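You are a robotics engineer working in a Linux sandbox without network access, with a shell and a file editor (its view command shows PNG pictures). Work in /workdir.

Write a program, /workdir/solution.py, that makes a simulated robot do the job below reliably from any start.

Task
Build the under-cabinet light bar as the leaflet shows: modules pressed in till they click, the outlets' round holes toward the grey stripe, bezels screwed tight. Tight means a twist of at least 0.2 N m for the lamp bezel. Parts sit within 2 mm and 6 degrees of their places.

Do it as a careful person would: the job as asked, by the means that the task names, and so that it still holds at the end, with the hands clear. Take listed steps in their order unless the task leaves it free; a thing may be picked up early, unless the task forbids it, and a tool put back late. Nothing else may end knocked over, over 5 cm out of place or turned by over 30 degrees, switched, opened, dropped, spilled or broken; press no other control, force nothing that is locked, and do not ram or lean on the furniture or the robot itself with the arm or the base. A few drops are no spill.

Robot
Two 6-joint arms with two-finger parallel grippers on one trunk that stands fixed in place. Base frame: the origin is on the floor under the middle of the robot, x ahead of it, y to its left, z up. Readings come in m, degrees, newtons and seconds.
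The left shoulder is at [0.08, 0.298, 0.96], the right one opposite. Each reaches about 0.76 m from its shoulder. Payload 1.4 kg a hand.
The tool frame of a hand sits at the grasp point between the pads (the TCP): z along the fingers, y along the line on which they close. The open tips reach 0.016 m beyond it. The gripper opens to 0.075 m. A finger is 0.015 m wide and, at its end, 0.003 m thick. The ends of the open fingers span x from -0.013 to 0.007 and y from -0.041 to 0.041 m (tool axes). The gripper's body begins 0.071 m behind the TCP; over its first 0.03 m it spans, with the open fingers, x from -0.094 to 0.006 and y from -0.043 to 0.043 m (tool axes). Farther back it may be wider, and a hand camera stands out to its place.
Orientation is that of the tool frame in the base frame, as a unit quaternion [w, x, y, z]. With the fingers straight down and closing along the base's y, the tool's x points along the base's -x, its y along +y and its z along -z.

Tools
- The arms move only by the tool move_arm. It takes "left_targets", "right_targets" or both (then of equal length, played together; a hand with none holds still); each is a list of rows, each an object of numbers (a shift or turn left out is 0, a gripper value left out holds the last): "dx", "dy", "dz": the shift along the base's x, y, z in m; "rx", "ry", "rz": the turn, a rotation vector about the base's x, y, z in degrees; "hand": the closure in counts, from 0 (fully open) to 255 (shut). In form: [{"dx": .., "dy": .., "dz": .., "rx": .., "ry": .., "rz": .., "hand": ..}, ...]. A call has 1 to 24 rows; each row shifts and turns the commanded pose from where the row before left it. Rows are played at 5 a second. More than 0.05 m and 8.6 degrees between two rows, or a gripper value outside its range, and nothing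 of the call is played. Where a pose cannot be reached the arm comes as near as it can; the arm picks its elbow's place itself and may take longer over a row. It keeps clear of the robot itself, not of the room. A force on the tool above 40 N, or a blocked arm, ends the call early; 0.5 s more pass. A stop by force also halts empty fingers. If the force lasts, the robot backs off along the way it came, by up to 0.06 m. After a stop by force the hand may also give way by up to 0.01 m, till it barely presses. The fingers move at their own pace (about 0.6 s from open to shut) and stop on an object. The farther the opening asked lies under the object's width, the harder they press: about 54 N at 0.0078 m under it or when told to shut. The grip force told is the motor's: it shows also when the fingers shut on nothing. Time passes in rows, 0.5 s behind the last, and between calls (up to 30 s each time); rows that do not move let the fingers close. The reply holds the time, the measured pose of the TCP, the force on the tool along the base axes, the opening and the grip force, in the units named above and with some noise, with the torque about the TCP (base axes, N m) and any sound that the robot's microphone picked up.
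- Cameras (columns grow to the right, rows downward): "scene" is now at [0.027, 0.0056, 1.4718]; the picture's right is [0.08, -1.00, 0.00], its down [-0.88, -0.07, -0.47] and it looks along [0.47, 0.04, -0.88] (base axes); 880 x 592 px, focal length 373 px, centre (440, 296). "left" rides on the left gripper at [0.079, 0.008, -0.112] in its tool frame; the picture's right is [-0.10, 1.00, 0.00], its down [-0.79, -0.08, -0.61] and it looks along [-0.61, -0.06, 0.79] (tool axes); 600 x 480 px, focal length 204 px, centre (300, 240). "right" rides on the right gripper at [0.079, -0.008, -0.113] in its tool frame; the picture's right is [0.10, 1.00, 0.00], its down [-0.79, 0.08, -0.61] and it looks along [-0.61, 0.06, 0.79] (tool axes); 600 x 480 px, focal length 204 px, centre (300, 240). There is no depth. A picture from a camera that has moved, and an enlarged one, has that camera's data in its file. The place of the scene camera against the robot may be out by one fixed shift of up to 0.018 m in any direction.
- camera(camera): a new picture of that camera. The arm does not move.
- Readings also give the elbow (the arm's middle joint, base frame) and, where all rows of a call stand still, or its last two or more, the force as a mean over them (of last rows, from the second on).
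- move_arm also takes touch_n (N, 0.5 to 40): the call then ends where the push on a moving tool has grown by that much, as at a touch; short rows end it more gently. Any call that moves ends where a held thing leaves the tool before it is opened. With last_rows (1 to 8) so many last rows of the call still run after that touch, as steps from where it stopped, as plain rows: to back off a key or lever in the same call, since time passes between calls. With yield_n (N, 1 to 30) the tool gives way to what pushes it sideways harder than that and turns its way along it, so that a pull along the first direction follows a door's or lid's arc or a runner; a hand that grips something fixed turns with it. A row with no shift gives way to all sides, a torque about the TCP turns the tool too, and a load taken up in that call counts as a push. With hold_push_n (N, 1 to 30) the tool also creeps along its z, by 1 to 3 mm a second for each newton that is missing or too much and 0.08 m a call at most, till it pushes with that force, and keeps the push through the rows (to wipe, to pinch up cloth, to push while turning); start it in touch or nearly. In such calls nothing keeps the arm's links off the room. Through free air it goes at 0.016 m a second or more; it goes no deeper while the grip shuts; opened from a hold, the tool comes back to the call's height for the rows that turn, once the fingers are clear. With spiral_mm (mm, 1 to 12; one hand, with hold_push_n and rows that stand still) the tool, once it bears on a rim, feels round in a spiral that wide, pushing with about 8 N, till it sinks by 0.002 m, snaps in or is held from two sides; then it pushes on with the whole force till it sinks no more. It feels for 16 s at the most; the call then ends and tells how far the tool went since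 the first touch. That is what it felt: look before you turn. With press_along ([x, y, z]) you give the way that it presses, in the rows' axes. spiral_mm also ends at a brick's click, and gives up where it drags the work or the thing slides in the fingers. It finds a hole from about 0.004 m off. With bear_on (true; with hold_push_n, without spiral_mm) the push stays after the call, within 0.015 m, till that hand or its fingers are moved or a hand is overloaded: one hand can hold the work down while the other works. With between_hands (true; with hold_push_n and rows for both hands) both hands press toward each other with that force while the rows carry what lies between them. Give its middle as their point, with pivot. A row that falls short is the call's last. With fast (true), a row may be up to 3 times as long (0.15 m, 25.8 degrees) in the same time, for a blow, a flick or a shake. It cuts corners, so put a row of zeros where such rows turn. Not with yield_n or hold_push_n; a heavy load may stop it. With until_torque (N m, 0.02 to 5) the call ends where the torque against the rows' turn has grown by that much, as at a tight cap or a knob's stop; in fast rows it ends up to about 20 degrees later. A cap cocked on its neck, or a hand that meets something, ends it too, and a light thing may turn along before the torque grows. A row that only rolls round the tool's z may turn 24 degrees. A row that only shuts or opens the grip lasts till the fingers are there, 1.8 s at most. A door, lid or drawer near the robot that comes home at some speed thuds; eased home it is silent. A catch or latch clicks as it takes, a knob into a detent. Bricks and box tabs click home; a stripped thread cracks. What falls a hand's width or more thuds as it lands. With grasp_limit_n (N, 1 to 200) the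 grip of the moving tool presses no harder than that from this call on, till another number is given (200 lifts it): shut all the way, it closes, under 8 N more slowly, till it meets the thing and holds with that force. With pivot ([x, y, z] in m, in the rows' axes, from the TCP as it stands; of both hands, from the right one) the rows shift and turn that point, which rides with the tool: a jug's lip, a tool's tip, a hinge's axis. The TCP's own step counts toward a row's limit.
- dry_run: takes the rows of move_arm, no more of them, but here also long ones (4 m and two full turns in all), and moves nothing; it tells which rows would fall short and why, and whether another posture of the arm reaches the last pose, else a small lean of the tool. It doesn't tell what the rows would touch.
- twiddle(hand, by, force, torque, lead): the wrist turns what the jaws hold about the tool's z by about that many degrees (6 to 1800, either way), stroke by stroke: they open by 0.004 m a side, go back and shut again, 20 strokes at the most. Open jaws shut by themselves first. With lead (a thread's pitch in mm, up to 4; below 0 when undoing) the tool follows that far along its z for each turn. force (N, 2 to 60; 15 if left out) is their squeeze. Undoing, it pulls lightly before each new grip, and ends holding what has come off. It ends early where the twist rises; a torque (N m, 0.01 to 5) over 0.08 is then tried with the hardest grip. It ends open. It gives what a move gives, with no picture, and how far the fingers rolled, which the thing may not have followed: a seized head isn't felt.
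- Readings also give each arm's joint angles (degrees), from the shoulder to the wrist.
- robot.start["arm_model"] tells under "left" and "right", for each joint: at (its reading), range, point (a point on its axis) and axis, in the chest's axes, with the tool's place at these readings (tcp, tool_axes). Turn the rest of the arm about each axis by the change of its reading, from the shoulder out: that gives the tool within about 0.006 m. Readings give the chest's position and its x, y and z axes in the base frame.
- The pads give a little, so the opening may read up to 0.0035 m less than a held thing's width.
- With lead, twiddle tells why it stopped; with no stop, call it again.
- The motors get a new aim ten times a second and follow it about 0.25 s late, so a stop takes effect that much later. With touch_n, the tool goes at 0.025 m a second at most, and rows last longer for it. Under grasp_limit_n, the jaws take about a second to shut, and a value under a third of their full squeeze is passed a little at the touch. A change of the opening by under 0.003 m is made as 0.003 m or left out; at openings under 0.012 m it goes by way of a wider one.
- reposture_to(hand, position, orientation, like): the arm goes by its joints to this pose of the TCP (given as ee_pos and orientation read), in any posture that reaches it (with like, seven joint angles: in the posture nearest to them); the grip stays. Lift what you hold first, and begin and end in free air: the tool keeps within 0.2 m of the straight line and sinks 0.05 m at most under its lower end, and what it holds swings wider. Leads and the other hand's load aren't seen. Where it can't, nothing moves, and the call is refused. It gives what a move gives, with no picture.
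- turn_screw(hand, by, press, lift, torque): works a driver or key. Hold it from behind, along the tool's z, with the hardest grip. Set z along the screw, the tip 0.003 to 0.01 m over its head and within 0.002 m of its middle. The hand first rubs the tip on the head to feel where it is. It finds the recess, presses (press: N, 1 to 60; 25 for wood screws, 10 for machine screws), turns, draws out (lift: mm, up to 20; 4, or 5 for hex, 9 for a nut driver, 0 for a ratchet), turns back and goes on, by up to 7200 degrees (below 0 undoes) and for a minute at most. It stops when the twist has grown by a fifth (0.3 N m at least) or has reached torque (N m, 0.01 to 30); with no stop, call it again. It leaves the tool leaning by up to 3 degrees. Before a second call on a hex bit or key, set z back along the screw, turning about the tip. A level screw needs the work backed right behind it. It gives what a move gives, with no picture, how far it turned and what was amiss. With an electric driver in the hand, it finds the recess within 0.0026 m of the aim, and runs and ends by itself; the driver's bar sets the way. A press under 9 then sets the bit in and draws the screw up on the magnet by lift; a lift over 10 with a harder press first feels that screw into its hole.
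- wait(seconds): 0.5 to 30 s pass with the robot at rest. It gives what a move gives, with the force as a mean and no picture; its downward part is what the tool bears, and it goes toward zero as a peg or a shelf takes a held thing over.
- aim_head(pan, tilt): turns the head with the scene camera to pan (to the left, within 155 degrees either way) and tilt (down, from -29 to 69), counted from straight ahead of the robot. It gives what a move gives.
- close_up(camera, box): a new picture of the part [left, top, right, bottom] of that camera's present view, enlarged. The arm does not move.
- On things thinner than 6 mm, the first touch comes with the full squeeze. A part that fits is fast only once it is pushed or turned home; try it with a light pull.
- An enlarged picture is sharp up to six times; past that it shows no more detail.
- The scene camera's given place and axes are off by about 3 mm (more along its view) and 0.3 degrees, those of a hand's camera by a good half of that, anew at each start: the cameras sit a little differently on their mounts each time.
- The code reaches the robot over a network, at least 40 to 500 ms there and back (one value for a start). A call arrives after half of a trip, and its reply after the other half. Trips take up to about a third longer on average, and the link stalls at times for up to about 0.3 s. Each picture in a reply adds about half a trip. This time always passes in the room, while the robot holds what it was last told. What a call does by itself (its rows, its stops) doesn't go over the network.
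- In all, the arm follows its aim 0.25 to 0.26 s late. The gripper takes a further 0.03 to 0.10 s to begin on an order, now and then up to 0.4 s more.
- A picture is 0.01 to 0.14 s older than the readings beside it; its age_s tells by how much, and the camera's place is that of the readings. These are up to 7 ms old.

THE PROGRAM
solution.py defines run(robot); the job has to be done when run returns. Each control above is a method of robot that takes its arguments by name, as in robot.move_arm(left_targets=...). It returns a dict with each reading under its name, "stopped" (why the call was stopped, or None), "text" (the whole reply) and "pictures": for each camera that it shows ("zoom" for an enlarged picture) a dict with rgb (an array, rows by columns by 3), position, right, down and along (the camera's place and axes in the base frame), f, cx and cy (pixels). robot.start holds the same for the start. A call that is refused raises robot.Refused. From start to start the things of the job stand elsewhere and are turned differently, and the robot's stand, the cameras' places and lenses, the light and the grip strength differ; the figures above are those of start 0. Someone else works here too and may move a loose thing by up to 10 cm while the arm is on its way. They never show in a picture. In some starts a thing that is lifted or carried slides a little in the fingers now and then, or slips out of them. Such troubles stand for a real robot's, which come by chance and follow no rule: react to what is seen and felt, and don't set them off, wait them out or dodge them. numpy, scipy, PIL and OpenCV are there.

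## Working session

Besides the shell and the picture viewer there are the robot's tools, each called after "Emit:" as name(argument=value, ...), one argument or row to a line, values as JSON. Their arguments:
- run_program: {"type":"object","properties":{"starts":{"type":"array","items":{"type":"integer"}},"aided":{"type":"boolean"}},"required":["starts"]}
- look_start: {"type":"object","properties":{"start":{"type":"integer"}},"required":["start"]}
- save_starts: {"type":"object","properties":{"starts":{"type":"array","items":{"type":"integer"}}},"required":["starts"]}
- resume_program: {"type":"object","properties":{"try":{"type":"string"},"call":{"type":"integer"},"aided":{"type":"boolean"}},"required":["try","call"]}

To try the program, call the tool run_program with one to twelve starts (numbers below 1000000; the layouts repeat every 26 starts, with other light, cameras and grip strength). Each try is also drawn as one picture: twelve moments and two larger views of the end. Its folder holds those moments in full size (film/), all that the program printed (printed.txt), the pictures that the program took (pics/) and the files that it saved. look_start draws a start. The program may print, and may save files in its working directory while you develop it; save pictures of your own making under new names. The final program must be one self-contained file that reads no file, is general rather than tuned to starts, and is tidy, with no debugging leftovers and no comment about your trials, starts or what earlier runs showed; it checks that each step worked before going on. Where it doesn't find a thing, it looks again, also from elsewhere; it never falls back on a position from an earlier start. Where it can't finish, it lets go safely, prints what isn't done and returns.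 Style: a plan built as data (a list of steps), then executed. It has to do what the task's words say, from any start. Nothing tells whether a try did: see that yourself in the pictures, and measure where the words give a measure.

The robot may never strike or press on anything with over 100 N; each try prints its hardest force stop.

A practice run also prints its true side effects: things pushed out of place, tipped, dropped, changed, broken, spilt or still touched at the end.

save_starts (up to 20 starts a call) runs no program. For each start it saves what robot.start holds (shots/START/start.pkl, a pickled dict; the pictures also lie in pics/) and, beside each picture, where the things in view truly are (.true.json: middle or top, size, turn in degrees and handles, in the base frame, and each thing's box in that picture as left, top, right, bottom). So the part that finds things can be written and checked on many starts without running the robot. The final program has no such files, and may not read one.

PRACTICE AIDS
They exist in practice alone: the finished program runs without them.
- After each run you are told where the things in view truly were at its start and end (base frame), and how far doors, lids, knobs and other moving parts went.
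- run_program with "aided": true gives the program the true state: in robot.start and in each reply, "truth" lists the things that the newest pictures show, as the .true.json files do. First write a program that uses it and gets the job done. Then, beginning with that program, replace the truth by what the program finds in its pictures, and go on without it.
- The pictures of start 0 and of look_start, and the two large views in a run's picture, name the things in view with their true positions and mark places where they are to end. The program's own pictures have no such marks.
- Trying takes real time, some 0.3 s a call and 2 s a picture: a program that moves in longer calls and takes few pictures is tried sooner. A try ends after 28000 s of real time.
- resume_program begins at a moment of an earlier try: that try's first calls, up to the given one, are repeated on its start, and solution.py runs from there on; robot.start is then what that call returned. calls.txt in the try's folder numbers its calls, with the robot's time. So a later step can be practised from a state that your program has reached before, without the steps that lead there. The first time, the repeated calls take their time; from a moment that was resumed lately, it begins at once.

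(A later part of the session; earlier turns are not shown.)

```bash
cd /workdir; cat src/a_geometry.py src/c_vision.py src/d_tracker.py
```

```text
"""Builds the under-cabinet light bar with two arms and three cameras."""
import collections
import copy
import functools
import itertools
import math
import re

import cv2
import numpy as np
from scipy import ndimage
from scipy.spatial import ConvexHull
from scipy.spatial.transform import Rotation

MM = 0.001
DEG = math.pi / 180
TABLE_Z = 0.74
BAR_Z = 0.773
SIDES = ("left", "right")


# ---------------------------------------------------------------- poses

def turn(axis, angle):
    """Rotation by an angle in degrees about x (0), y (1) or z (2)."""
    c, s = math.cos(angle * DEG), math.sin(angle * DEG)
    if axis == 0:
        return np.array([[1, 0, 0], [0, c, -s], [0, s, c]])
    if axis == 1:
        return np.array([[c, 0, s], [0, 1, 0], [-s, 0, c]])
    return np.array([[c, -s, 0], [s, c, 0], [0, 0, 1]])


def rot(vector):
    x, y, z = vector
    angle = math.sqrt(x * x + y * y + z * z) + 1e-30
    k = np.array([[0, -z, y], [z, 0, -x], [-y, x, 0]]) / angle
    return np.eye(3) + math.sin(angle) * k + (1 - math.cos(angle)) * k @ k


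def rotvec(matrix):
    v = 0.5 * np.array([matrix[2, 1] - matrix[1, 2], matrix[0, 2] - matrix[2, 0], matrix[1, 0] - matrix[0, 1]])
    sine, cosine = math.sqrt(v @ v), (np.trace(matrix) - 1) / 2
    if cosine < -0.9:
        return Rotation.from_matrix(matrix).as_rotvec()
    return v * math.atan2(sine, cosine) / (sine + 1e-30)


def frame(position=(0, 0, 0), rotation=None):
    pose = np.eye(4)
    pose[:3, 3] = position
    if rotation is not None:
        pose[:3, :3] = rotation
    return pose


def upright(x, y, z, yaw=0.0):
    return frame((x, y, z), turn(2, yaw))


def inverse(pose):
    return frame(-pose[:3, :3].T @ pose[:3, 3], pose[:3, :3].T)


def shifted(pose, shift):
    return frame(pose[:3, 3] + shift, pose[:3, :3])


def raised(pose, height):
    return shifted(pose, (0, 0, height))


def apply(pose, points):
    return np.asarray(points) @ pose[:3, :3].T + pose[:3, 3]


def yaw_of(pose):
    return math.atan2(pose[1, 0] - pose[0, 1], pose[0, 0] + pose[1, 1]) / DEG


def heading_of(direction):
    return math.atan2(direction[1], direction[0]) / DEG


def lean_of(pose):
    return math.acos(min(1.0, max(-1.0, pose[2, 2]))) / DEG


def wrap(angle, period=360):
    return (angle + period / 2) % period - period / 2


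def apart(a, b):
    """Distance and angle between two poses."""
    return norm(b[:3, 3] - a[:3, 3]), norm(rotvec(b[:3, :3] @ a[:3, :3].T)) / DEG


def norm(vector):
    return float(np.linalg.norm(vector))


def unit(vectors):
    return vectors / (np.linalg.norm(vectors, axis=-1, keepdims=True) + 1e-12)


def attitude(heading, tilt, bank=0.0):
    """Fingers down, leaning toward the heading by tilt; bank lifts one end of the closing line."""
    return turn(2, heading) @ turn(0, bank) @ turn(1, -tilt) @ np.diag([-1.0, 1.0, -1.0])


# ---------------------------------------------------------------- kinematics

ARM_BASE = {"left": np.array([0.06, 0.3, 0.96]), "right": np.array([0.06, -0.3, 0.96])}
SHOULDER, UPPER_ARM, FOREARM, WRIST = 0.02, 0.264, 0.2522, 0.074
HAND = np.array([0.044, 0.0, 0.1663])
JOINT_LOW = np.array([-120, -80, 0, -72, -86, -116])
JOINT_HIGH = np.array([120, 114, 155, 99, 86, 116])


def forward(side, q):
    """Tool pose for swing, shoulder, elbow, wrist pitch, wrist yaw and roll in degrees."""
    a, b, c = q[1] * DEG, (q[1] + q[2]) * DEG, (q[1] + q[2] + q[3]) * DEG
    out = SHOULDER + UPPER_ARM * math.sin(a) + FOREARM * math.sin(b) + WRIST * math.sin(c)
    up = UPPER_ARM * math.cos(a) + FOREARM * math.cos(b) + WRIST * math.cos(c)
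    swing = turn(2, q[0])
    rotation = swing @ turn(1, c / DEG) @ turn(0, q[4]) @ turn(2, q[5])
    return frame(ARM_BASE[side] + swing @ (out, 0, up) + rotation @ HAND, rotation)


def solve(side, rotations, positions, bend=0.0):
    """Joint angles and spare reach for one or many tool poses; the elbow keeps at least this bend."""
    w = positions - rotations @ HAND - ARM_BASE[side]
    swing = np.arctan2(w[..., 1], w[..., 0])
    cs, sn = np.cos(swing)[..., None], np.sin(swing)[..., None]
    ahead = cs * rotations[..., 0, :] + sn * rotations[..., 1, :]
    across = cs * rotations[..., 1, :] - sn * rotations[..., 0, :]
    pitch = np.arctan2(ahead[..., 2], rotations[..., 2, 2]) % (2 * np.pi)
    out = np.hypot(w[..., 0], w[..., 1]) - SHOULDER - WRIST * np.sin(pitch)
    up = w[..., 2] - WRIST * np.cos(pitch)
    span = np.hypot(out, up)
    cosine = (span ** 2 - UPPER_ARM ** 2 - FOREARM ** 2) / (2 * UPPER_ARM * FOREARM)
    elbow = np.arccos(np.clip(cosine, -1, math.cos(bend * DEG)))
    shoulder = np.arctan2(out, up) - np.arctan2(FOREARM * np.sin(elbow), UPPER_ARM + FOREARM * np.cos(elbow))
    q = np.stack([swing, shoulder, elbow, pitch - shoulder - elbow, np.arcsin(np.clip(-across[..., 2], -1, 1)),
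                  np.arctan2(across[..., 0], across[..., 1])], -1)
    return q / DEG, UPPER_ARM + FOREARM - span


def joints(side, pose, bend=0.0):
    return solve(side, pose[:3, :3], pose[:3, 3], bend)[0]


def stretch(q):
    """The direction from the shoulder to the wrist, for one or many sets of joint angles."""
    swing, slope = q[..., 0] * DEG, (q[..., 1] + q[..., 2] / 2) * DEG
    return np.stack([np.cos(swing) * np.sin(slope), np.sin(swing) * np.sin(slope), np.cos(slope)], -1)


def outward(side, pose):
    """The level direction from an arm's base to a place."""
    return unit((pose[:3, 3] - ARM_BASE[side]) * (1, 1, 0))


def jacobian(side, q, point):
    """Shift of a point of the tool (m) and the tool's turn, for a radian of each joint."""
    pose = forward(side, q)
    columns = []
    for nudge in 0.01 * np.eye(6):
        moved = forward(side, q + nudge)
        columns.append(np.r_[apply(moved, point) - apply(pose, point), rotvec(moved[:3, :3] @ pose[:3, :3].T)])
    return np.array(columns).T / (0.01 * DEG)
# ---------------------------------------------------------------- pictures

View = collections.namedtuple("View", "camera hand")


class Picture:
    """One camera picture with the camera's place as the robot reads it."""

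    def __init__(self, camera, data):
        self.camera = camera
        self.rgb = np.asarray(data["rgb"])
        self.f, self.centre = float(data["f"]), np.array([data["cx"], data["cy"]], float)
        u, _, vt = np.linalg.svd(np.array([data["right"], data["down"], data["along"]], float).T)
        self.read = frame(data["position"], u @ vt)
        self.image = cv2.GaussianBlur(self.rgb.astype(np.float32), (0, 0), 0.8)
        self.size = np.array(self.rgb.shape[1::-1])
        self.hand = None
        self._field = None

    def project(self, points):
        return self.centre + self.f * points[..., :2] / np.maximum(points[..., 2:], 1e-3)

    def inside(self, points, border=3):
        uv = self.project(points)
        return (points[..., 2] > 0.03) & ((uv > border) & (uv < self.size - border)).all(-1)

    def sample(self, uv, image=None):
        maps = (uv - 0.5).astype(np.float32).reshape(-1, uv.shape[-2], 2)
        values = cv2.remap(self.image if image is None else image, maps, None, cv2.INTER_LINEAR,
                           borderMode=cv2.BORDER_REPLICATE)
        return values.reshape(*uv.shape[:-1], -1)

    def normals(self, points, tangents):
        along = unit(self.project(points + 1e-4 * tangents) - self.project(points))
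        return np.c_[along[:, 1], -along[:, 0]]

    def field(self):
        """Edge direction (as a doubled angle) and brightness slope, both scaled to at most one."""
        if self._field is None:
            self._field = edge_field(self.image)
        return self._field

    def masked(self, mask):
        """This picture with no edges where the mask is 0."""
        other = copy.copy(self)
        other._field = self.field() * mask[..., None]
        return other

    def trace(self, points, normals, polarity, reach):
        """Pixel offsets along the normals to the likeliest edges, their strength, and the glare beside them."""
        steps = np.arange(-math.ceil(reach) - 2, math.ceil(reach) + 2.1, 0.5)
        lines = self.project(points)[:, None] + steps[:, None] * normals[:, None]
        across = normals[:, None, ::-1] * (1, -1)
        profile = sum(self.sample(lines + k * across) for k in (-1.2, 0, 1.2)) / 3
        slope = profile[:, 3:] - profile[:, :-3]
        size = np.sqrt((slope ** 2).mean(2))
        size = np.where(slope.sum(2) * polarity[:, None] < 0, 0.1 * size, size)
        steps = steps[:-3] + 0.75
        strength = size / (size + 3 + 0.03 * profile[:, 1:-2].mean(2))
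        peak = (size[:, 1:-1] >= size[:, :-2]) & (size[:, 1:-1] > size[:, 2:])
        score = peak * (strength ** 2 * size ** 0.25 * np.exp(-0.5 * (steps / reach) ** 2))[:, 1:-1]
        rows, best = np.arange(len(points)), score.argmax(1) + 1
        a, b, c = size[rows, best - 1], size[rows, best], size[rows, best + 1]
        offset = steps[best] + 0.25 * np.clip((a - c) / np.minimum(a - 2 * b + c, -1e-6), -1, 1)
        brighter = slope[rows, best].mean(1) / (profile[rows, best + 1].mean(1) + 10)
        beside = np.clip(best + np.where(brighter > 0, 6, -3), 0, profile.shape[1] - 1)
        glare = np.clip((profile[rows, beside].mean(1) - 238) / 12, 0, 1)
        offset += 0.45 * np.tanh(2 * brighter) + 0.3 * glare * np.sign(brighter)
        return offset, strength[rows, best] * peak[rows, best - 1], glare


def edge_field(image, blur=1.0):
    image = cv2.GaussianBlur(image, (0, 0), 0.7)
    gx, gy = cv2.Sobel(image, cv2.CV_32F, 1, 0) / 8, cv2.Sobel(image, cv2.CV_32F, 0, 1) / 8
    xx, yy, xy = (gx * gx).mean(2), (gy * gy).mean(2), (gx * gy).mean(2)
    power = xx + yy + (1.5 + 0.02 * image.mean(2)) ** 2
    field = np.dstack([(xx - yy) / power, 2 * xy / power, gx.mean(2) / np.sqrt(power), gy.mean(2) / np.sqrt(power)])
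    return cv2.GaussianBlur(field, (0, 0), blur)


def edge_code(normals, polarity):
    """What edge_field holds on an ideal edge."""
    x, y, signed = normals[:, 0], normals[:, 1], abs(polarity)
    return np.c_[(x * x - y * y) * (1 - signed), 2 * x * y * (1 - signed), x * polarity, y * polarity]


def visible_edges(picture, shape, pose, blockers=()):
    """A shape's edges in camera axes; pose and the blockers' poses are in camera axes too."""
    edges = shape.edges(inverse(pose)[:3, 3])
    edges[:, :3], edges[:, 3:6] = apply(pose, edges[:, :3]), edges[:, 3:6] @ pose[:3, :3].T
    edges = edges[picture.inside(edges[:, :3])]
    for other, place, margin in blockers:
        back = inverse(place)
        edges = edges[~other.hides(apply(back, edges[:, :3]), back[:3, 3], margin)]
    return edges


def shift_scores(picture, edges, shifts):
    """How well the edges lie on the picture's edges after each of the shifts (camera axes)."""
    edges = edges[::max(1, len(edges) // 150)]
    code = edge_code(picture.normals(edges[:, :3], edges[:, 3:6]), edges[:, 6]) * edges[:, 7:]
    points = edges[None, :, :3] + shifts[:, None]
    values = picture.sample(picture.project(points), picture.field()) * picture.inside(points)[..., None]
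    return np.einsum("snk,nk->s", values, code) / edges[:, 7].sum()


def peaks(scores, count, width=3):
    """Indices of the highest local maxima of an array."""
    found = np.argwhere(scores == ndimage.maximum_filter(scores, width, mode="nearest"))
    return found[np.argsort(-scores[tuple(found.T)])[:count]]
# ---------------------------------------------------------------- where things truly are

ARM_STATE = {"left": 0, "right": 21}
SCENE_STATE, BAR_STATE, PART_STATE = slice(42, 48), slice(48, 51), slice(51, 57)
SHIFT_STATE = {"left": slice(57, 60), "right": slice(60, 63)}
BACKLASH, LEAST_BEND = 0.13, 15.0
JOINT_SCATTER = 0.17
TRUEST_AT = {"left": (0.47, 0.28, 0.845), "right": (0.47, -0.28, 0.845)}
REACHES = ((2, 1.2, 0.7, 0.5), (6, 4, 3, 2, 1.2, 0.7, 0.5))


def twist(values):
    return frame(values[:3] * MM, rot(values[3:] * DEG))


def fading(side):
    return slice(ARM_STATE[side] + 15, ARM_STATE[side] + 21)


class Tracker:
    """A Kalman filter over the arms' errors, the cameras' mounts, the bar and one part (mm, degrees).

    Each arm has six joint offsets, three sags, six mount errors, six offsets that fade as it moves,
    and a shift that about undoes the offsets in the middle of its working space.
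    """

    def __init__(self):
        self.mounts = {}
        self.shape, self.holder, self.nominal = None, None, np.eye(4)
        self.built = BAR
        self.reset()

    def reset(self):
        arm_mean = np.r_[np.zeros(6), 0.4, 0.15, 2.0, np.zeros(12)]
        arm_spread = np.r_[[1.0] * 3, [2.3] * 3, 0.4, 0.4, 1.5, [1.8] * 3, [0.17] * 3, [JOINT_SCATTER] * 6]
        self.state = np.r_[arm_mean, arm_mean, np.zeros(15), 0, 0, 1, 0, 0, 1]
        root = np.diag(np.r_[arm_spread, arm_spread, [10] * 3, [0.3] * 3, 30, 30, 5, np.zeros(6), [2] * 6])
        for side, first in ARM_STATE.items():
            slopes = jacobian(side, joints(side, frame(TRUEST_AT[side], attitude(0, 0))), (0, 0, 0))[:3]
            root[SHIFT_STATE[side]] -= slopes * DEG / MM @ root[first:first + 6]
        self.cov = root @ root.T

    def offsets(self, side, q, lag, state=None):
        own = (self.state if state is None else state)[ARM_STATE[side]:]
        a, b, c = np.sin(np.cumsum(q[1:4]) * DEG)
        wrist = 0.12 * c
        elbow = wrist + 0.48 * b
        sag = np.r_[0, own[6:9] * (elbow + 0.77 * a, elbow, wrist), 0, 0]
        return own[:6] + sag + own[15:21] - BACKLASH * lag

    def shift(self, side, true, state=None):
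        """How far the tool lies from where its true joint angles put it; near full stretch it falls short."""
        shift, along = (self.state if state is None else state)[SHIFT_STATE[side]] * MM, stretch(true)
        gain = shift @ along
        return shift - along * max(0.9 * gain, -0.6 * gain) * math.exp(-(true[2] / 22) ** 2)

    def tool(self, side, q, lag, state=None):
        true = q + self.offsets(side, q, lag, state)
        return shifted(forward(side, true), self.shift(side, true, state))

    def readings(self, side, pose, lag):
        """The joint readings at which the tool truly has this pose."""
        true = np.full(6, 90.0)
        for _ in range(6):
            true = joints(side, shifted(pose, -self.shift(side, true)), LEAST_BEND)
        return true - self.offsets(side, true, lag)

    def camera(self, picture, state=None):
        state = self.state if state is None else state
        if picture.hand is None:
            return picture.read @ twist(state[SCENE_STATE])
        side, (q, lag, _) = picture.camera, picture.hand
        return self.tool(side, q, lag, state) @ self.mount(side, state)

    def mount(self, side, state):
        return self.mounts[side] @ twist(state[ARM_STATE[side] + 9:ARM_STATE[side] + 15])

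    def bar(self, state=None):
        x, y, yaw = (self.state if state is None else state)[BAR_STATE]
        return upright(x * MM, y * MM, BAR_Z, yaw)

    def part(self, state=None):
        """The followed part's pose: in the frame of the hand or the bar that holds it, else in the base frame."""
        return self.nominal @ twist((self.state if state is None else state)[PART_STATE])

    def follow(self, shape, pose, spread, holder=None):
        self.shape, self.holder, self.nominal = shape, holder, pose
        self.state[PART_STATE] = 0
        self.cov[PART_STATE], self.cov[:, PART_STATE] = 0, 0
        self.loosen(PART_STATE, spread)

    def twin(self):
        other = copy.copy(self)
        other.state, other.cov = self.state.copy(), self.cov.copy()
        return other

    def place_bar(self, pose, spread):
        self.state[BAR_STATE] = *pose[:2, 3] / MM, yaw_of(pose)
        self.cov[BAR_STATE], self.cov[:, BAR_STATE] = 0, 0
        self.loosen(BAR_STATE, spread)

    def forget(self):
        self.follow(None, np.eye(4), np.zeros(6))

    def loosen(self, where, spread):
        self.cov[where, where] += np.diag(np.array(spread, float) ** 2)

    def arm_moved(self, side, travel):
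        keep = np.ones(len(self.state))
        where = fading(side)
        keep[where] = np.exp(-(travel + min(3, 10 * travel.max())) / 20)
        self.state *= keep
        self.cov *= np.outer(keep, keep)
        self.loosen(where, JOINT_SCATTER * np.sqrt(1 - keep[where] ** 2))

    def seen(self, picture, what, state=None):
        """Pose of the bar, the part or the hand in the camera's axes."""
        state = self.state if state is None else state
        if what == "hand":
            return inverse(self.mount(picture.camera, state))
        if what == "part" and self.holder in SIDES:
            return inverse(self.mount(self.holder, state)) @ self.part(state)
        pose = inverse(self.camera(picture, state))
        if what == "bar" or self.holder == "bar":
            pose = pose @ self.bar(state)
        return pose if what == "bar" else pose @ self.part(state)

    def _slopes(self, picture, what):
        """How the pose in the camera's axes twists with each entry of the state."""
        back = inverse(self.seen(picture, what))
        slopes = np.zeros((6, len(self.state)))
        start = ARM_STATE.get(picture.camera)
        own = np.r_[SCENE_STATE] if start is None else np.r_[start:start + 21, SHIFT_STATE[picture.camera]]
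        for k in np.r_[own, BAR_STATE, PART_STATE]:
            state = self.state.copy()
            state[k] += 0.01
            change = self.seen(picture, what, state) @ back
            slopes[:, k] = np.r_[change[:3, 3], rotvec(change[:3, :3])] / 0.01
        return slopes

    def edges(self, picture, what):
        bar, blockers = self.seen(picture, "bar"), []
        if picture.hand is not None:
            blockers.append((hand_shape(picture.hand[2]), self.seen(picture, "hand"), 1.2 * MM))
        if what == "part":
            blockers.append((self.built, bar, -0.5 * MM))
            return visible_edges(picture, self.shape, self.seen(picture, "part"), blockers)
        if self.shape is not None and self.holder in (None, "bar", picture.camera):
            blockers.append((self.shape, self.seen(picture, "part"), 1.5 * MM))
        return visible_edges(picture, self.built, bar, blockers)

    def _guesses(self, picture, what, span, rolls, count):
        """States for the best of a grid of shifts across the view, and of rolls about it."""
        edges = self.edges(picture, what)
        if len(edges) < 12:
            return []
        ray = unit(np.median(edges[:, :3], axis=0))
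        middle = ray * np.median(np.linalg.norm(edges[:, :3], axis=1))
        a = unit(np.cross(ray, (0, 1, 0)))
        b = np.cross(ray, a)
        steps = np.linspace(-span, span, 2 * min(25, int(span * picture.f / middle[2] / 1.5) + 1) + 1)
        shifts = (steps[:, None, None] * a + steps[:, None] * b).reshape(-1, 3)
        scores = []
        for roll in rolls:
            rolled, spin = edges.copy(), rot(ray * roll * DEG)
            rolled[:, :3], rolled[:, 3:6] = edges[:, :3] @ spin.T, edges[:, 3:6] @ spin.T
            scores.append(shift_scores(picture, rolled, shifts).reshape(len(steps), -1))
        rows = [np.r_[a, np.cross(middle, a)], np.r_[b, np.cross(middle, b)], np.r_[0, 0, 0, ray]]
        used = 3 if len(rolls) > 1 else 2
        slopes = np.array(rows[:used]) @ self._slopes(picture, what)
        noise = np.diag(np.array([0.1 * MM, 0.1 * MM, 0.5 * DEG])[:used] ** 2)
        gain = self.cov @ slopes.T @ np.linalg.inv(slopes @ self.cov @ slopes.T + noise)
        return [self.state + gain @ np.array([steps[i], steps[j], rolls[k] * DEG])[:used]
                for k, i, j in peaks(np.array(scores), count)]

    def _measure(self, picture, what, reach, slopes):
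        edges = self.edges(picture, what)
        if len(edges) < 12:
            return None
        points = edges[:, :3]
        normals = picture.normals(points, edges[:, 3:6])
        scale = picture.f / points[:, 2]
        reach = max(1.2, reach * MM * float(np.median(scale)))
        offset, strength, glare = picture.trace(points, normals, edges[:, 6], reach)
        push = np.c_[normals, -(normals * points[:, :2]).sum(1) / points[:, 2]] * scale[:, None]
        noise = np.hypot(0.3 + 0.1 * glare, 0.1 * MM * scale)
        weight = edges[:, 7] * (1 - 0.6 * glare * (strength < 0.35))
        return (np.c_[push, np.cross(points, push)] @ slopes, offset, strength, weight, noise, reach)

    def _refine(self, pictures, what, start, reaches):
        """Draws the state onto the pictures' edges. Returns the covariance and the share of edges found."""
        slopes, identity = None, np.eye(len(start))
        for reach in reaches:
            if slopes is None or reach > 1.5:
                slopes = [self._slopes(picture, what) for picture in pictures]
            found = [self._measure(picture, what, reach, slope) for picture, slope in zip(pictures, slopes)]
            found = [measured for measured in found if measured]
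            step = np.zeros(len(start))
            for _ in range(4):
                normal, pull = 0 * identity, 0 * step
                for rows, offset, strength, weight, noise, pixels in found:
                    miss = (offset - rows @ step) / np.maximum(1.5 * noise, 0.4 * pixels)
                    weights = weight * strength ** 2 / (1 + miss ** 2) ** 2 / noise ** 2 / (1 + weight.sum() / 60)
                    normal += rows.T @ (rows * weights[:, None])
                    pull += rows.T @ (weights * offset)
                cov = np.linalg.solve(identity + self.cov @ normal, self.cov)
                step = start - self.state + cov @ (pull - normal @ (start - self.state))
            self.state = self.state + step
        hits = sum(weight @ ((abs(offset - rows @ step) < 2.2 * noise) & (strength > 0.35))
                   for rows, offset, strength, weight, noise, _ in found)
        return (cov + cov.T) / 2, hits / (8 + sum(measured[3].sum() for measured in found))

    def _best_fit(self, pictures, what, span, rolls, enough):
        start = self.state
        guesses = self._guesses(pictures[0], what, span * MM, rolls, 3) if span else []
        best = (0.0, start, self.cov)
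        order = REACHES[::-1] if what == "bar" and len(rolls) > 1 else REACHES
        for reaches, guess in itertools.product(order, guesses[:1] + [start] + guesses[1:]):
            if best[0] > enough + 0.1 * (reaches is order[0]):
                break
            self.state = guess
            cov, share = self._refine(pictures, what, start, reaches)
            if share > best[0]:
                best = (share, self.state, cov)
        return best

    def fit(self, pictures, what, span=0, rolls=(0,), least=0.5, enough=0.65):
        """Fits the bar or the part, first sought up to span (mm) from where it is expected.

        Returns the share of its edges that were found. Under the least share nothing is changed;
        with enough, other guesses aren't tried.
        """
        share, state, cov = self.twin()._best_fit(pictures, what, span, rolls, enough)
        if 0 < share < least and pictures[0].hand is not None:
            looser = self.twin()
            looser.loosen(fading(pictures[0].camera), [2 * JOINT_SCATTER] * 6)
            share, state, cov = looser._best_fit(pictures, what, span, rolls, enough)
        if share >= least:
            self.state, self.cov = state, cov
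        return share
```

```bash
cd /workdir; sed -n '1,10p;44,400p' src/f_survey.py; sed -n '200,354p' src/b_shapes.py
```

```text
# ---------------------------------------------------------------- the table seen from the head

AREA_X, AREA_Y = (0.16, 0.86), (-0.60, 0.60)
MAP_SCALE = 1400
OUTLINES = [("lens", 10.05, 180, ("lamp", "reflector", "lens")), ("bezel", 39, 180, ("bezel",)),
            ("outlet", 32.05, 7.5, ("outlet",)), ("cover", 29.9, 5, ("cover",))]
LEAST_MATCH = {"lamp": 0.55, "reflector": 0.38, "lens": 0.65, "bezel": 0.47, "outlet": 0.42, "cover": 0.45}
HALF_TURN = upright(0, 0, 0, 180)


def overhead(pictures, camera_pose):
    """The head's pictures joined into one that looks straight down from the same eye."""
    eye, axes = camera_pose[:3, 3], np.array([[0.0, -1, 0], [-1, 0, 0], [0, 0, -1]])
    f, centre = MAP_SCALE * (eye[2] - TABLE_Z), MAP_SCALE * np.array([AREA_Y[1] - eye[1], AREA_X[1] - eye[0]])
    size = tuple(int(MAP_SCALE * np.ptp(span)) for span in (AREA_Y, AREA_X))
    rgb = np.zeros((size[1], size[0], 3), np.uint8)

    def lens(focal, middle):
        return np.array([[focal, 0, middle[0] - 0.5], [0, focal, middle[1] - 0.5], [0, 0, 1]])

    for picture in pictures:
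        warp = lens(picture.f, picture.centre) @ camera_pose[:3, :3].T @ axes @ np.linalg.inv(lens(f, centre))
        cv2.warpPerspective(picture.rgb, warp, size, rgb, cv2.INTER_LINEAR | cv2.WARP_INVERSE_MAP,
                            cv2.BORDER_TRANSPARENT)
    return Picture("map", {"rgb": rgb, "f": f, "cx": centre[0], "cy": centre[1], "position": eye,
                           "right": axes[:, 0], "down": axes[:, 1], "along": axes[:, 2]})


def search_outline(view, samples, height, yaws, count):
    """The best upright poses anywhere on the table for level edges at one height."""
    field = cv2.resize(cv2.GaussianBlur(view.field(), (0, 0), 1.0), None, fx=0.5, fy=0.5,
                       interpolation=cv2.INTER_AREA)
    eye = view.read[:3, 3]
    scale = view.f / (eye[2] - height) / 2
    scores = []
    for yaw in yaws:
        points, tangents = ((samples[:, k:k + 3] @ turn(2, yaw).T)[:, 1::-1] * -1 for k in (0, 3))
        pixels = np.rint(points * scale).astype(int)
        half = abs(pixels).max(0)
        template = np.zeros((2 * half[1] + 1, 2 * half[0] + 1, 4), np.float32)
        code = edge_code(np.c_[tangents[:, 1], -tangents[:, 0]], samples[:, 9]) / len(samples)
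        np.add.at(template, tuple((pixels + half).T[::-1]), code)
        padded = cv2.copyMakeBorder(field, half[1], half[1], half[0], half[0], cv2.BORDER_CONSTANT)
        scores.append(cv2.matchTemplate(padded, template, cv2.TM_CCORR))
    scores = np.array(scores)
    best = scores.max(0)
    found = []
    for row, column in peaks(best, count, 15):
        y, x = eye[1::-1] - (np.array([column, row]) + 0.5 - view.centre / 2) / scale
        found.append((best[row, column], x, y, yaws[scores[:, row, column].argmax()]))
    return found


def slide(view, edges, pose, span):
    """The pose moved along its y to where the edges (camera axes) suit the picture best."""
    steps = np.arange(-span, span + 1)[:, None] * MM * pose[:3, 1]
    return shifted(pose, steps[shift_scores(view, edges, steps @ view.read[:3, :3]).argmax()])


def find_bar(view, built, about=0.0):
    """The housing's pose, turned about so: found by its level edges, and lengthwise by those that run across."""
    level = built.samples[(abs(built.samples[:, 2]) < 7 * MM) & (built.samples[:, 9] != 0)]
    yaw = search_outline(view, level, BAR_Z, about + np.arange(-60, 61, 3), 1)[0][3]
    _, x, y, yaw = search_outline(view, level, BAR_Z, yaw + np.arange(-2, 2.1), 1)[0]
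    pose = upright(x, y, BAR_Z, yaw)
    seen = inverse(view.read) @ pose
    edges = visible_edges(view, built, seen)
    return slide(view, edges[abs(edges[:, 3:6] @ seen[:3, 1]) < 0.7], pose, 0 if built is BAR else 80)


def match_shape(view, shape, x, y, yaws, span, blockers, step=1):
    """Score and pose of the best fit of a whole shape that lies on the table with its middle near a place."""
    back, origin = inverse(view.read), frame(shape.middle * (-1, -1, 0))
    steps = np.arange(-span, span + 0.1, step) * MM
    shifts = np.array([(a, b, 0) for a in steps for b in steps])
    best = (0.0, None)
    for yaw in yaws:
        pose = upright(x, y, TABLE_Z, yaw) @ origin
        edges = visible_edges(view, shape, back @ pose, blockers)
        if len(edges) > 40:
            scores = shift_scores(view, edges, shifts @ back[:3, :3].T)
            if scores.max() > best[0]:
                best = (float(scores.max()), shifted(pose, shifts[scores.argmax()]))
    return best


def match_forms(view, kind, x, y, span, blockers):
    """Score and best fit for each way in which such a part can lie near a place."""
    for form in [kind] + [name for name, fall in FALLS.items() if fall.kind == kind]:
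        shape = WHOLE.get(form, SHAPES[form])
        even = kind in ROUND and abs(shape.rest[2, 2]) > 0.99
        _, pose = match_shape(view, shape, x, y, [180] if even else np.arange(0, 360, 7.5), span, blockers, 1.5)
        if pose is not None:
            yaws = [180] if even else yaw_of(pose) + np.arange(-6, 7, 2)
            score, pose = match_shape(view, shape, *apply(pose, shape.middle)[:2], yaws, 2, blockers, 0.5)
            yield score, Part(form, pose, 0)


def colours(picture, pose, points):
    """Colours at points (mm) of a thing whose pose is given in the camera's axes."""
    return picture.sample(picture.project(apply(pose, np.array(points, float) * MM))[None])[0]


def ring(radius, z):
    return [(radius * math.cos(a), radius * math.sin(a), z) for a in np.arange(12) * np.pi / 6]


def patch(x, y, z, count=5):
    return list(itertools.product(*(np.linspace(np.min(v), np.max(v), count if np.ptp(v) else 1) for v in (x, y, z))))


def tint(rgb, table):
    """Brightness, warmth and greenness of colours against the table's."""
    red, green, blue = np.moveaxis(np.log(np.asarray(rgb, np.float32) + 4) - np.log(table + 4), -1, 0)
    return (red + green + blue) / 3, red - blue, green - (red + blue) / 2


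def colour_fits(kind, shade):
    """Whether a thing's colours, given by shade for points on it, suit this kind."""
    def grey(points, darkest):
        light, warmth, green = np.median(shade(points), 1)
        return light > darkest and warmth < -0.2 and abs(green) < 0.12

    if kind == "bezel":
        return np.median(shade(ring(8, 39))[0]) < np.median(shade(ring(21, 39))[0]) - 0.6
    if kind == "cover":
        return grey(patch((-35, 35), (-3, 3), 30), -0.8)
    if kind == "outlet":
        return grey(patch((-17, 17), (-12, 12), 32, 2) + patch(0, (-14, 14), 32, 2), -1.2)
    z = 18 if kind == "lamp" else 12
    light, _, green = shade(patch((-9, 9), (-9, 9), z, 9))
    yellow = np.percentile(green, 92) - np.percentile(green, 10) > 0.1 and np.median(light) > 0
    even = np.ptp(np.percentile(np.r_[light, shade(ring(14, 11))[0]], (8, 92))) < 0.25 and np.median(light) > 0.1
    if kind == "lamp":
        return yellow and grey(ring(15, 15.6), -0.2)
    if kind == "lens":
        return even and not yellow and grey(ring(14, 11), 0.1)
    return not even and not yellow and np.median(shade(ring(17.8, 10.9))[1]) < -0.1


def module_kind(shade, eye):
    """Which module it is; eye is the camera's place in the module's axes."""
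    if np.median(shade(patch((-9, 9), (-6, 6), 35))[2]) < -0.12:
        return "switch"
    if abs(eye[0]) > abs(eye[1]):
        side = patch(math.copysign(21, eye[0]), (-12, 12), 26.5)
    else:
        side = patch((-15, 15), math.copysign(17.5, eye[1]), 26.5)
    light = np.median(shade(side)[0]) + np.median(shade(patch((-17, 17), (-12, 12), 32, 2))[0])
    return "outlet" if light > 0.48 else "usb"


def slot_sense(picture, pose, eye):
    """Which way a cover faces, by whether the slot's two edges show on its near side."""
    bands = [np.log(colours(picture, pose, patch(x, math.copysign(7.75, eye[1]), (3, 19))) + 6)
             for x in ((-17.5, -15.5), (-10, -8), (8, 10), (15.5, 17.5))]
    contrast = min(np.percentile(abs(a - b).max(1), 65) for a, b in (bands[:2], bands[2:]))
    slot = np.clip((contrast - 0.15) * 10, -1, 1) * np.clip(abs(eye[1]) * 6 - 0.8, 0, 1)
    return -np.sign(eye[1]) * slot * (1 if slot > 0 else np.clip(abs(unit(eye[:2])[1]) * 4 - 2.2, 0, 1))


def seam_sense(picture, pose, eye):
    """Which way a cover faces, by the seam on its near end: that lies toward its closed side."""
    across = np.linspace(-3.5, 3.5, 29)
    face = colours(picture, pose, [(math.copysign(40, eye[0]), y, z) for z in range(6, 21) for y in across])
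    profile = np.log(face.mean(1) + 6).reshape(-1, len(across)).mean(0)
    ridge = abs(2 * profile[3:-3] - profile[:-6] - profile[6:])
    behind, ahead = ridge[:8].max(), ridge[-8:].max()
    return 3 * (ahead - behind) / (ahead + behind + 0.08) * np.clip(abs(eye[0]) * 5 - 1, 0, 1)


def facing(kind, picture, pose):
    """Above 0 if an outlet's hole or a cover's slot is where its shape has it, below 0 if opposite."""
    if kind == "outlet":
        ahead, behind = (np.sort(colours(picture, pose, patch((6.5 * s, 10 * s), (-1.5, 1.5), 32)).mean(1))[12]
                         for s in (1, -1))
        return float((behind - ahead) / (max(ahead, behind) + 5))
    if kind == "cover":
        eye = unit(inverse(pose)[:3, 3] - (0, 0, 15 * MM))
        return float(slot_sense(picture, pose, eye) + (seam_sense(picture, pose, eye) if picture.hand else 0))
    return 1.0


def yaw_by_stripe(view, bar):
    """The housing's yaw at which its x points away from the grey stripe."""
    yaw = wrap(yaw_of(bar), 180)
    seen = inverse(view.read) @ upright(*bar[:3, 3], yaw)
    side = [np.median(colours(view, seen, patch(-40, (-200, 200), z, 40))) for z in range(-22, -7)]
    return yaw if min(side) < 0.8 * np.median(side) else yaw + 180


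def table_colour(view, bar):
    seen = inverse(view.read) @ frame(bar[:3, 3])
    for depth in (-60, 250):
        found = colours(view, seen, patch((-300, depth), (-BAR_END, BAR_END), -33, 20))
        if found.any(1).mean() > 0.5:
            break
    return np.median(found[found.any(1)], 0)


def find_parts(view, bar):
    """Every upright part on the table, the clearest first."""
    back, table = inverse(view.read), table_colour(view, bar)
    blockers = [(BAR, back @ bar, 1 * MM)]
    found = []
    for outline, height, step, kinds in OUTLINES:
        samples = SHAPES[outline].samples
        top = samples[(abs(samples[:, 2] - height * MM) < 0.2 * MM) & (samples[:, 5] == 0)]
        places = search_outline(view, top, TABLE_Z + height * MM, np.arange(0, 180, step), 30)
        for (score, x, y, yaw), kind in itertools.product(places, kinds):
            if score < 0.3 or (abs(apply(inverse(bar), (x, y, 0))[:2]) < (45 * MM, (BAR_END + 16) * MM)).all():
                continue
            yaws = [0] if kind in ROUND else yaw + step * np.array([-0.35, 0, 0.35])
            score, pose = match_shape(view, SHAPES[kind], x, y, yaws, 5 if kind == "lamp" else 3, blockers)

            def shade(points):
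                return np.array(tint(colours(view, back @ pose, points), table))

            if score > LEAST_MATCH[kind] and colour_fits(kind, shade):
                name = module_kind(shade, inverse(back @ pose)[:3, 3]) if kind == "outlet" else kind
                if name == "usb" and abs(facing("outlet", view, back @ pose)) > 0.5:
                    name = "outlet"
                found.append((score, Part(name, pose, facing(name, view, back @ pose))))
    parts = []
    for _, part in sorted(found, key=lambda entry: -entry[0]):
        if not any(part.near(other, 33 * MM) for other in parts):
            parts.append(part)
    return parts


def blank(image, view, shape, pose, border):
    """Wipes a thing's outline, and so many pixels round it, off an image that matches the view."""
    outline = cv2.convexHull(view.project(apply(inverse(view.read) @ pose, shape.corners)).astype(np.int32))
    cv2.fillConvexPoly(image, outline, 0)
    cv2.polylines(image, [outline], True, 0, 2 * border)


def find_strays(view, kind, things, expected):
    """Parts of a kind, lying in any way, that would account for edges off the known things; the likeliest first."""
    free = np.ones(view.rgb.shape[:2], np.float32)
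    for shape, pose in things:
        blank(free, view, shape, pose, 14 if np.ptp(shape.corners) > 0.2 else 4)
    view, eye, found = view.masked(free), view.read[:3, 3], []
    busy = cv2.GaussianBlur((view.field()[..., :2] ** 2).sum(2), (0, 0), 20)
    blockers = [(shape, inverse(view.read) @ pose, 1 * MM) for shape, pose in things[:1]]
    pixels = np.indices(busy.shape) - view.centre[::-1, None, None]
    x, y = eye[:2, None, None] - pixels * (eye[2] - TABLE_Z - 12 * MM) / view.f
    nearness = 1 / (1 + ((x - expected[0]) ** 2 + (y - expected[1]) ** 2) / 0.4 ** 2)
    for spot in map(tuple, peaks(busy * nearness ** 3, 5, 31)):
        options = list(match_forms(view, kind, x[spot], y[spot], 15, blockers))
        log("  stray?", "%d %d busy %.3f" % (x[spot] * 1000, y[spot] * 1000, busy[spot]), *["%s %.2f" % (p.form[len(kind):], s) for s, p in options])  #D
        score, part = max(options, key=lambda option: option[0], default=(0, None))
        found.append((score * nearness[spot], part))
    return [part for score, part in sorted(found, key=lambda option: -option[0]) if score > 0.3]


def find_clutter(view, bar, parts):
    """Heights of the coloured things that lie on the table, over the overhead picture's pixels."""
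    coloured = abs(tint(cv2.GaussianBlur(view.image, (0, 0), 2), table_colour(view, bar))[2]) > 0.1
    coloured[:, ndimage.binary_dilation(coloured.mean(0) > 0.5, iterations=8)] = False
    coloured = cv2.morphologyEx(coloured.astype(np.uint8), cv2.MORPH_OPEN, np.ones((5, 5), np.uint8))
    for part in parts:
        blank(coloured, view, SHAPES[part.form], part.pose, 12)
    return coloured * np.float32(0.016)


def find_leaflet(view, bar):
    """The pose of the leaflet's foot: the nearest long straight edge behind the housing."""
    level = LEAFLET.samples[:, 2] == 0
    lines = [line for line in search_outline(view, LEAFLET.samples[level], TABLE_Z, np.arange(-6, 6.1, 0.5), 60)
             if line[1] > bar[0, 3] + 0.1]
    _, x, y, yaw = min((line for line in lines if line[0] > 0.75 * lines[0][0]), key=lambda line: line[1],
                       default=(0, AREA_X[1], 0, 0))
    foot, sides = upright(x, y, TABLE_Z, yaw), LEAFLET.samples[~level]
    seen = inverse(view.read) @ foot
    edges = np.c_[apply(seen, sides[:, :3]), sides[:, 3:6] @ seen[:3, :3].T, sides[:, [9, 11]]]
    return slide(view, edges, foot, 200)
    shape.cone(8.5, 15.6, 7.2, 20.6)
    shape.circle(19.4, 15.6)
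    shape.circle(19.4, 0.5, weight=0.5)
    shape.circle(19.4, 11.6, weight=0.3)
    shape.circle(19.4, 8.35, weight=0.3)
    shape.circle(8.5, 15.6, weight=0.3)
    shape.circle(7.2, 20.6, weight=0.5)
    return shape


def reflector_shape():
    shape = Shape()
    shape.cone(19.25, 0, 19.25, 10.9)
    shape.circle(19.25, 10.9)
    shape.circle(19.25, 0.8, weight=0.3)
    shape.circle(16.3, 10.9)
    shape.circle(16.3, 6.4, weight=0.7)
    shape.circle(9.1, 3.4)
    shape.circle(9.1, 0.8, weight=0.5)
    shape.openings = [(16.3, 10.9), (9.1, 3.4)]
    return shape


def lens_shape():
    shape = Shape()
    shape.cone(19.3, 4, 19.3, 10.05)
    shape.circle(19.3, 10.05)
    shape.circle(19.3, 4)
    return shape


def bezel_shape():
    shape = Shape()
    shape.cone(28, 0, 28.7, 30)
    shape.cone(28.5, 30, 28, 37.3, outline=False)
    shape.circle(26.3, 39)
    shape.circle(15.8, 39, -1)
    shape.circle(28, 0.1, weight=0.5)
    return shape


def stacks_shape():
    """The space to keep out of, round the loosely stacked lamp parts."""
    shape = Shape()
    for y in SOCKETS:
        shape.cone(38, 0, 38, 48, y=y)
    return shape


def leaflet_shape():
    """A board that leans back from its foot."""
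    shape = Shape()
    shape.line((0, -207, 0), (0, 207, 0))
    for y in (-207, 207):
        shape.line((0, y, 0), (38, y, 60), step=1)
    for x in range(0, 160, 4):
        shape.box((x - 2, 200), (-209, 209), (0, 1.65 * x + 9))
    return shape


def hand_shape(gap):
    """Fingers and gripper body in the tool frame."""
    shape = Shape()
    half = gap / MM / 2
    for side in (-1, 1):
        tip = [(x, side * (half + y), 15.5) for x in (-6, 7.2) for y in (0.3, 2.8)]
        knee = [(x, side * (half + y), -12) for x in (-26, 7.6) for y in (0.3, 8)]
        root = [(x, side * (half + y), -60) for x in (-60, 8.5) for y in (2, 29)]
        shape.solid(tip + knee)
        shape.solid(knee + root)
    shape.box((-94, 9), (-70, 70), (-101, -68))
    return shape


BAR, STACKS, LEAFLET = bar_shape(), stacks_shape(), leaflet_shape()
SHAPES = {"outlet": module_shape("outlet"), "usb": module_shape("usb"), "switch": module_shape("switch"),
          "cover": cover_shape(), "lamp": lamp_shape(), "reflector": reflector_shape(), "lens": lens_shape(),
          "bezel": bezel_shape()}
MODULES = ("outlet", "usb", "switch")
ROUND = ("lamp", "reflector", "lens", "bezel")
LOOSE = ("reflector", "lens")
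MARKED = ("cover", "usb", "switch", "bezel")


def cut_slot(shape):
    shape.solids, shape.hulls = [], []
    shape.box((-40, 40), (1.6, 7.75), (0.2, 29.9))
    shape.box((-40, 40), (-7.75, 7.75), (24.6, 29.9))
    shape.line((-12.9, -7.75, 24.6), (12.9, -7.75, 24.6))
    for side in (-1, 1):
        shape.box((20.9 * side, 40 * side), (-7.75, 7.75), (0.2, 29.9))
        shape.box((12.9 * side, 40 * side), (-7.75, -3.8), (0.2, 29.9))
        rim = [(x * side, y, 0.2) for x, y in ((12.9, -7.75), (12.9, -3.8), (20.9, -3.8), (20.9, 1.6), (0, 1.6))]
        for a, b in zip([(12.9 * side, -7.75, 24.6), *rim], rim):
            shape.line(a, b, step=0.8, trim=0.7)


def whole_shape(kind):
    """A part's shape with what tells its underside from its top."""
    shape = copy.deepcopy(SHAPES[kind])
    shape.samples[:, 11] = np.minimum(shape.samples[:, 11], 1)
    if kind == "cover":
        cut_slot(shape)
    if kind in MODULES:
        shape.block(15.8, 12.7, 0, 1.4, top=0, bottom=0.3)
    if kind == "lens":
        shape.cone(15.9, 0, 15.9, 4)
        shape.cone(19.3, 10.05, 4, 12, outline=False)
    if kind == "bezel":
        shape.cone(28, 37.3, 26.3, 39, outline=False)
    for radius in {"lamp": (3.4,), "reflector": (10.1, 19.3), "lens": (15.9,), "bezel": (25.3, 28.1)}.get(kind, ()):
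        shape.circle(radius, 0, rise=-1, weight=0.5)
    return shape


WHOLE = {kind: whole_shape(kind) for kind in SHAPES}

# A fallen part is turned by an angle, and so tips into the next way to lie, till it is upright.
Fall = collections.namedtuple("Fall", "kind then angle")
FALLS = {}


def add_fall(kind, way, up, pinch, then=None, angle=78):
    form, then = f"{kind} {way}", f"{kind} {then}" if then else kind
    FALLS[form], SHAPES[form] = Fall(kind, then, angle), Fallen(WHOLE[kind], up, SHAPES[then].rest[2, :3], pinch)


def add_falls():
    for kind in MODULES:
        add_fall(kind, "on its side", (0, 0.988, 0.156), (0, 0, 21))
        add_fall(kind, "on end", (0.985, 0, 0.174), (0, 0, 21))
        add_fall(kind, "upside down", (0, 0, -1), (0, 0, 19), "on its side")
    for kind, low, high in (("lamp", 4, 14), ("reflector", 0, 13), ("lens", 0, 13), ("bezel", 18, 24)):
        add_fall(kind, "on its side", (1, 0, 0), (0, 0, high))
        add_fall(kind, "upside down", (0, 0, -1), (0, 0, low), "on its side", 90 if kind in LOOSE else 84)
    add_fall("lamp", "leaning", (0.375, 0, -0.927), (0, 0, 4), "on its side", 66)
    add_fall("cover", "on end", (1, 0, 0), (24, 0, 17), angle=80)
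    add_fall("cover", "on its other end", (-1, 0, 0), (-24, 0, 17), angle=80)
    for way, up in (("on its back", (0, -1, 0)), ("on its face", (0, 1, 0)), ("upside down", (0, 0, -1))):
        add_fall("cover", way, up, (24, 0, 15), "on end", 90)


add_falls()


def height_of(form):
    return SHAPES[form].corners[:, 2].max()


def assembled(steps):
    """The housing with these steps' parts in their seats."""
    shape = BAR
    for step in steps:
        shape = shape.joined(SHAPES[step.kind], step.seat, step.kind in MARKED)
    return shape
```

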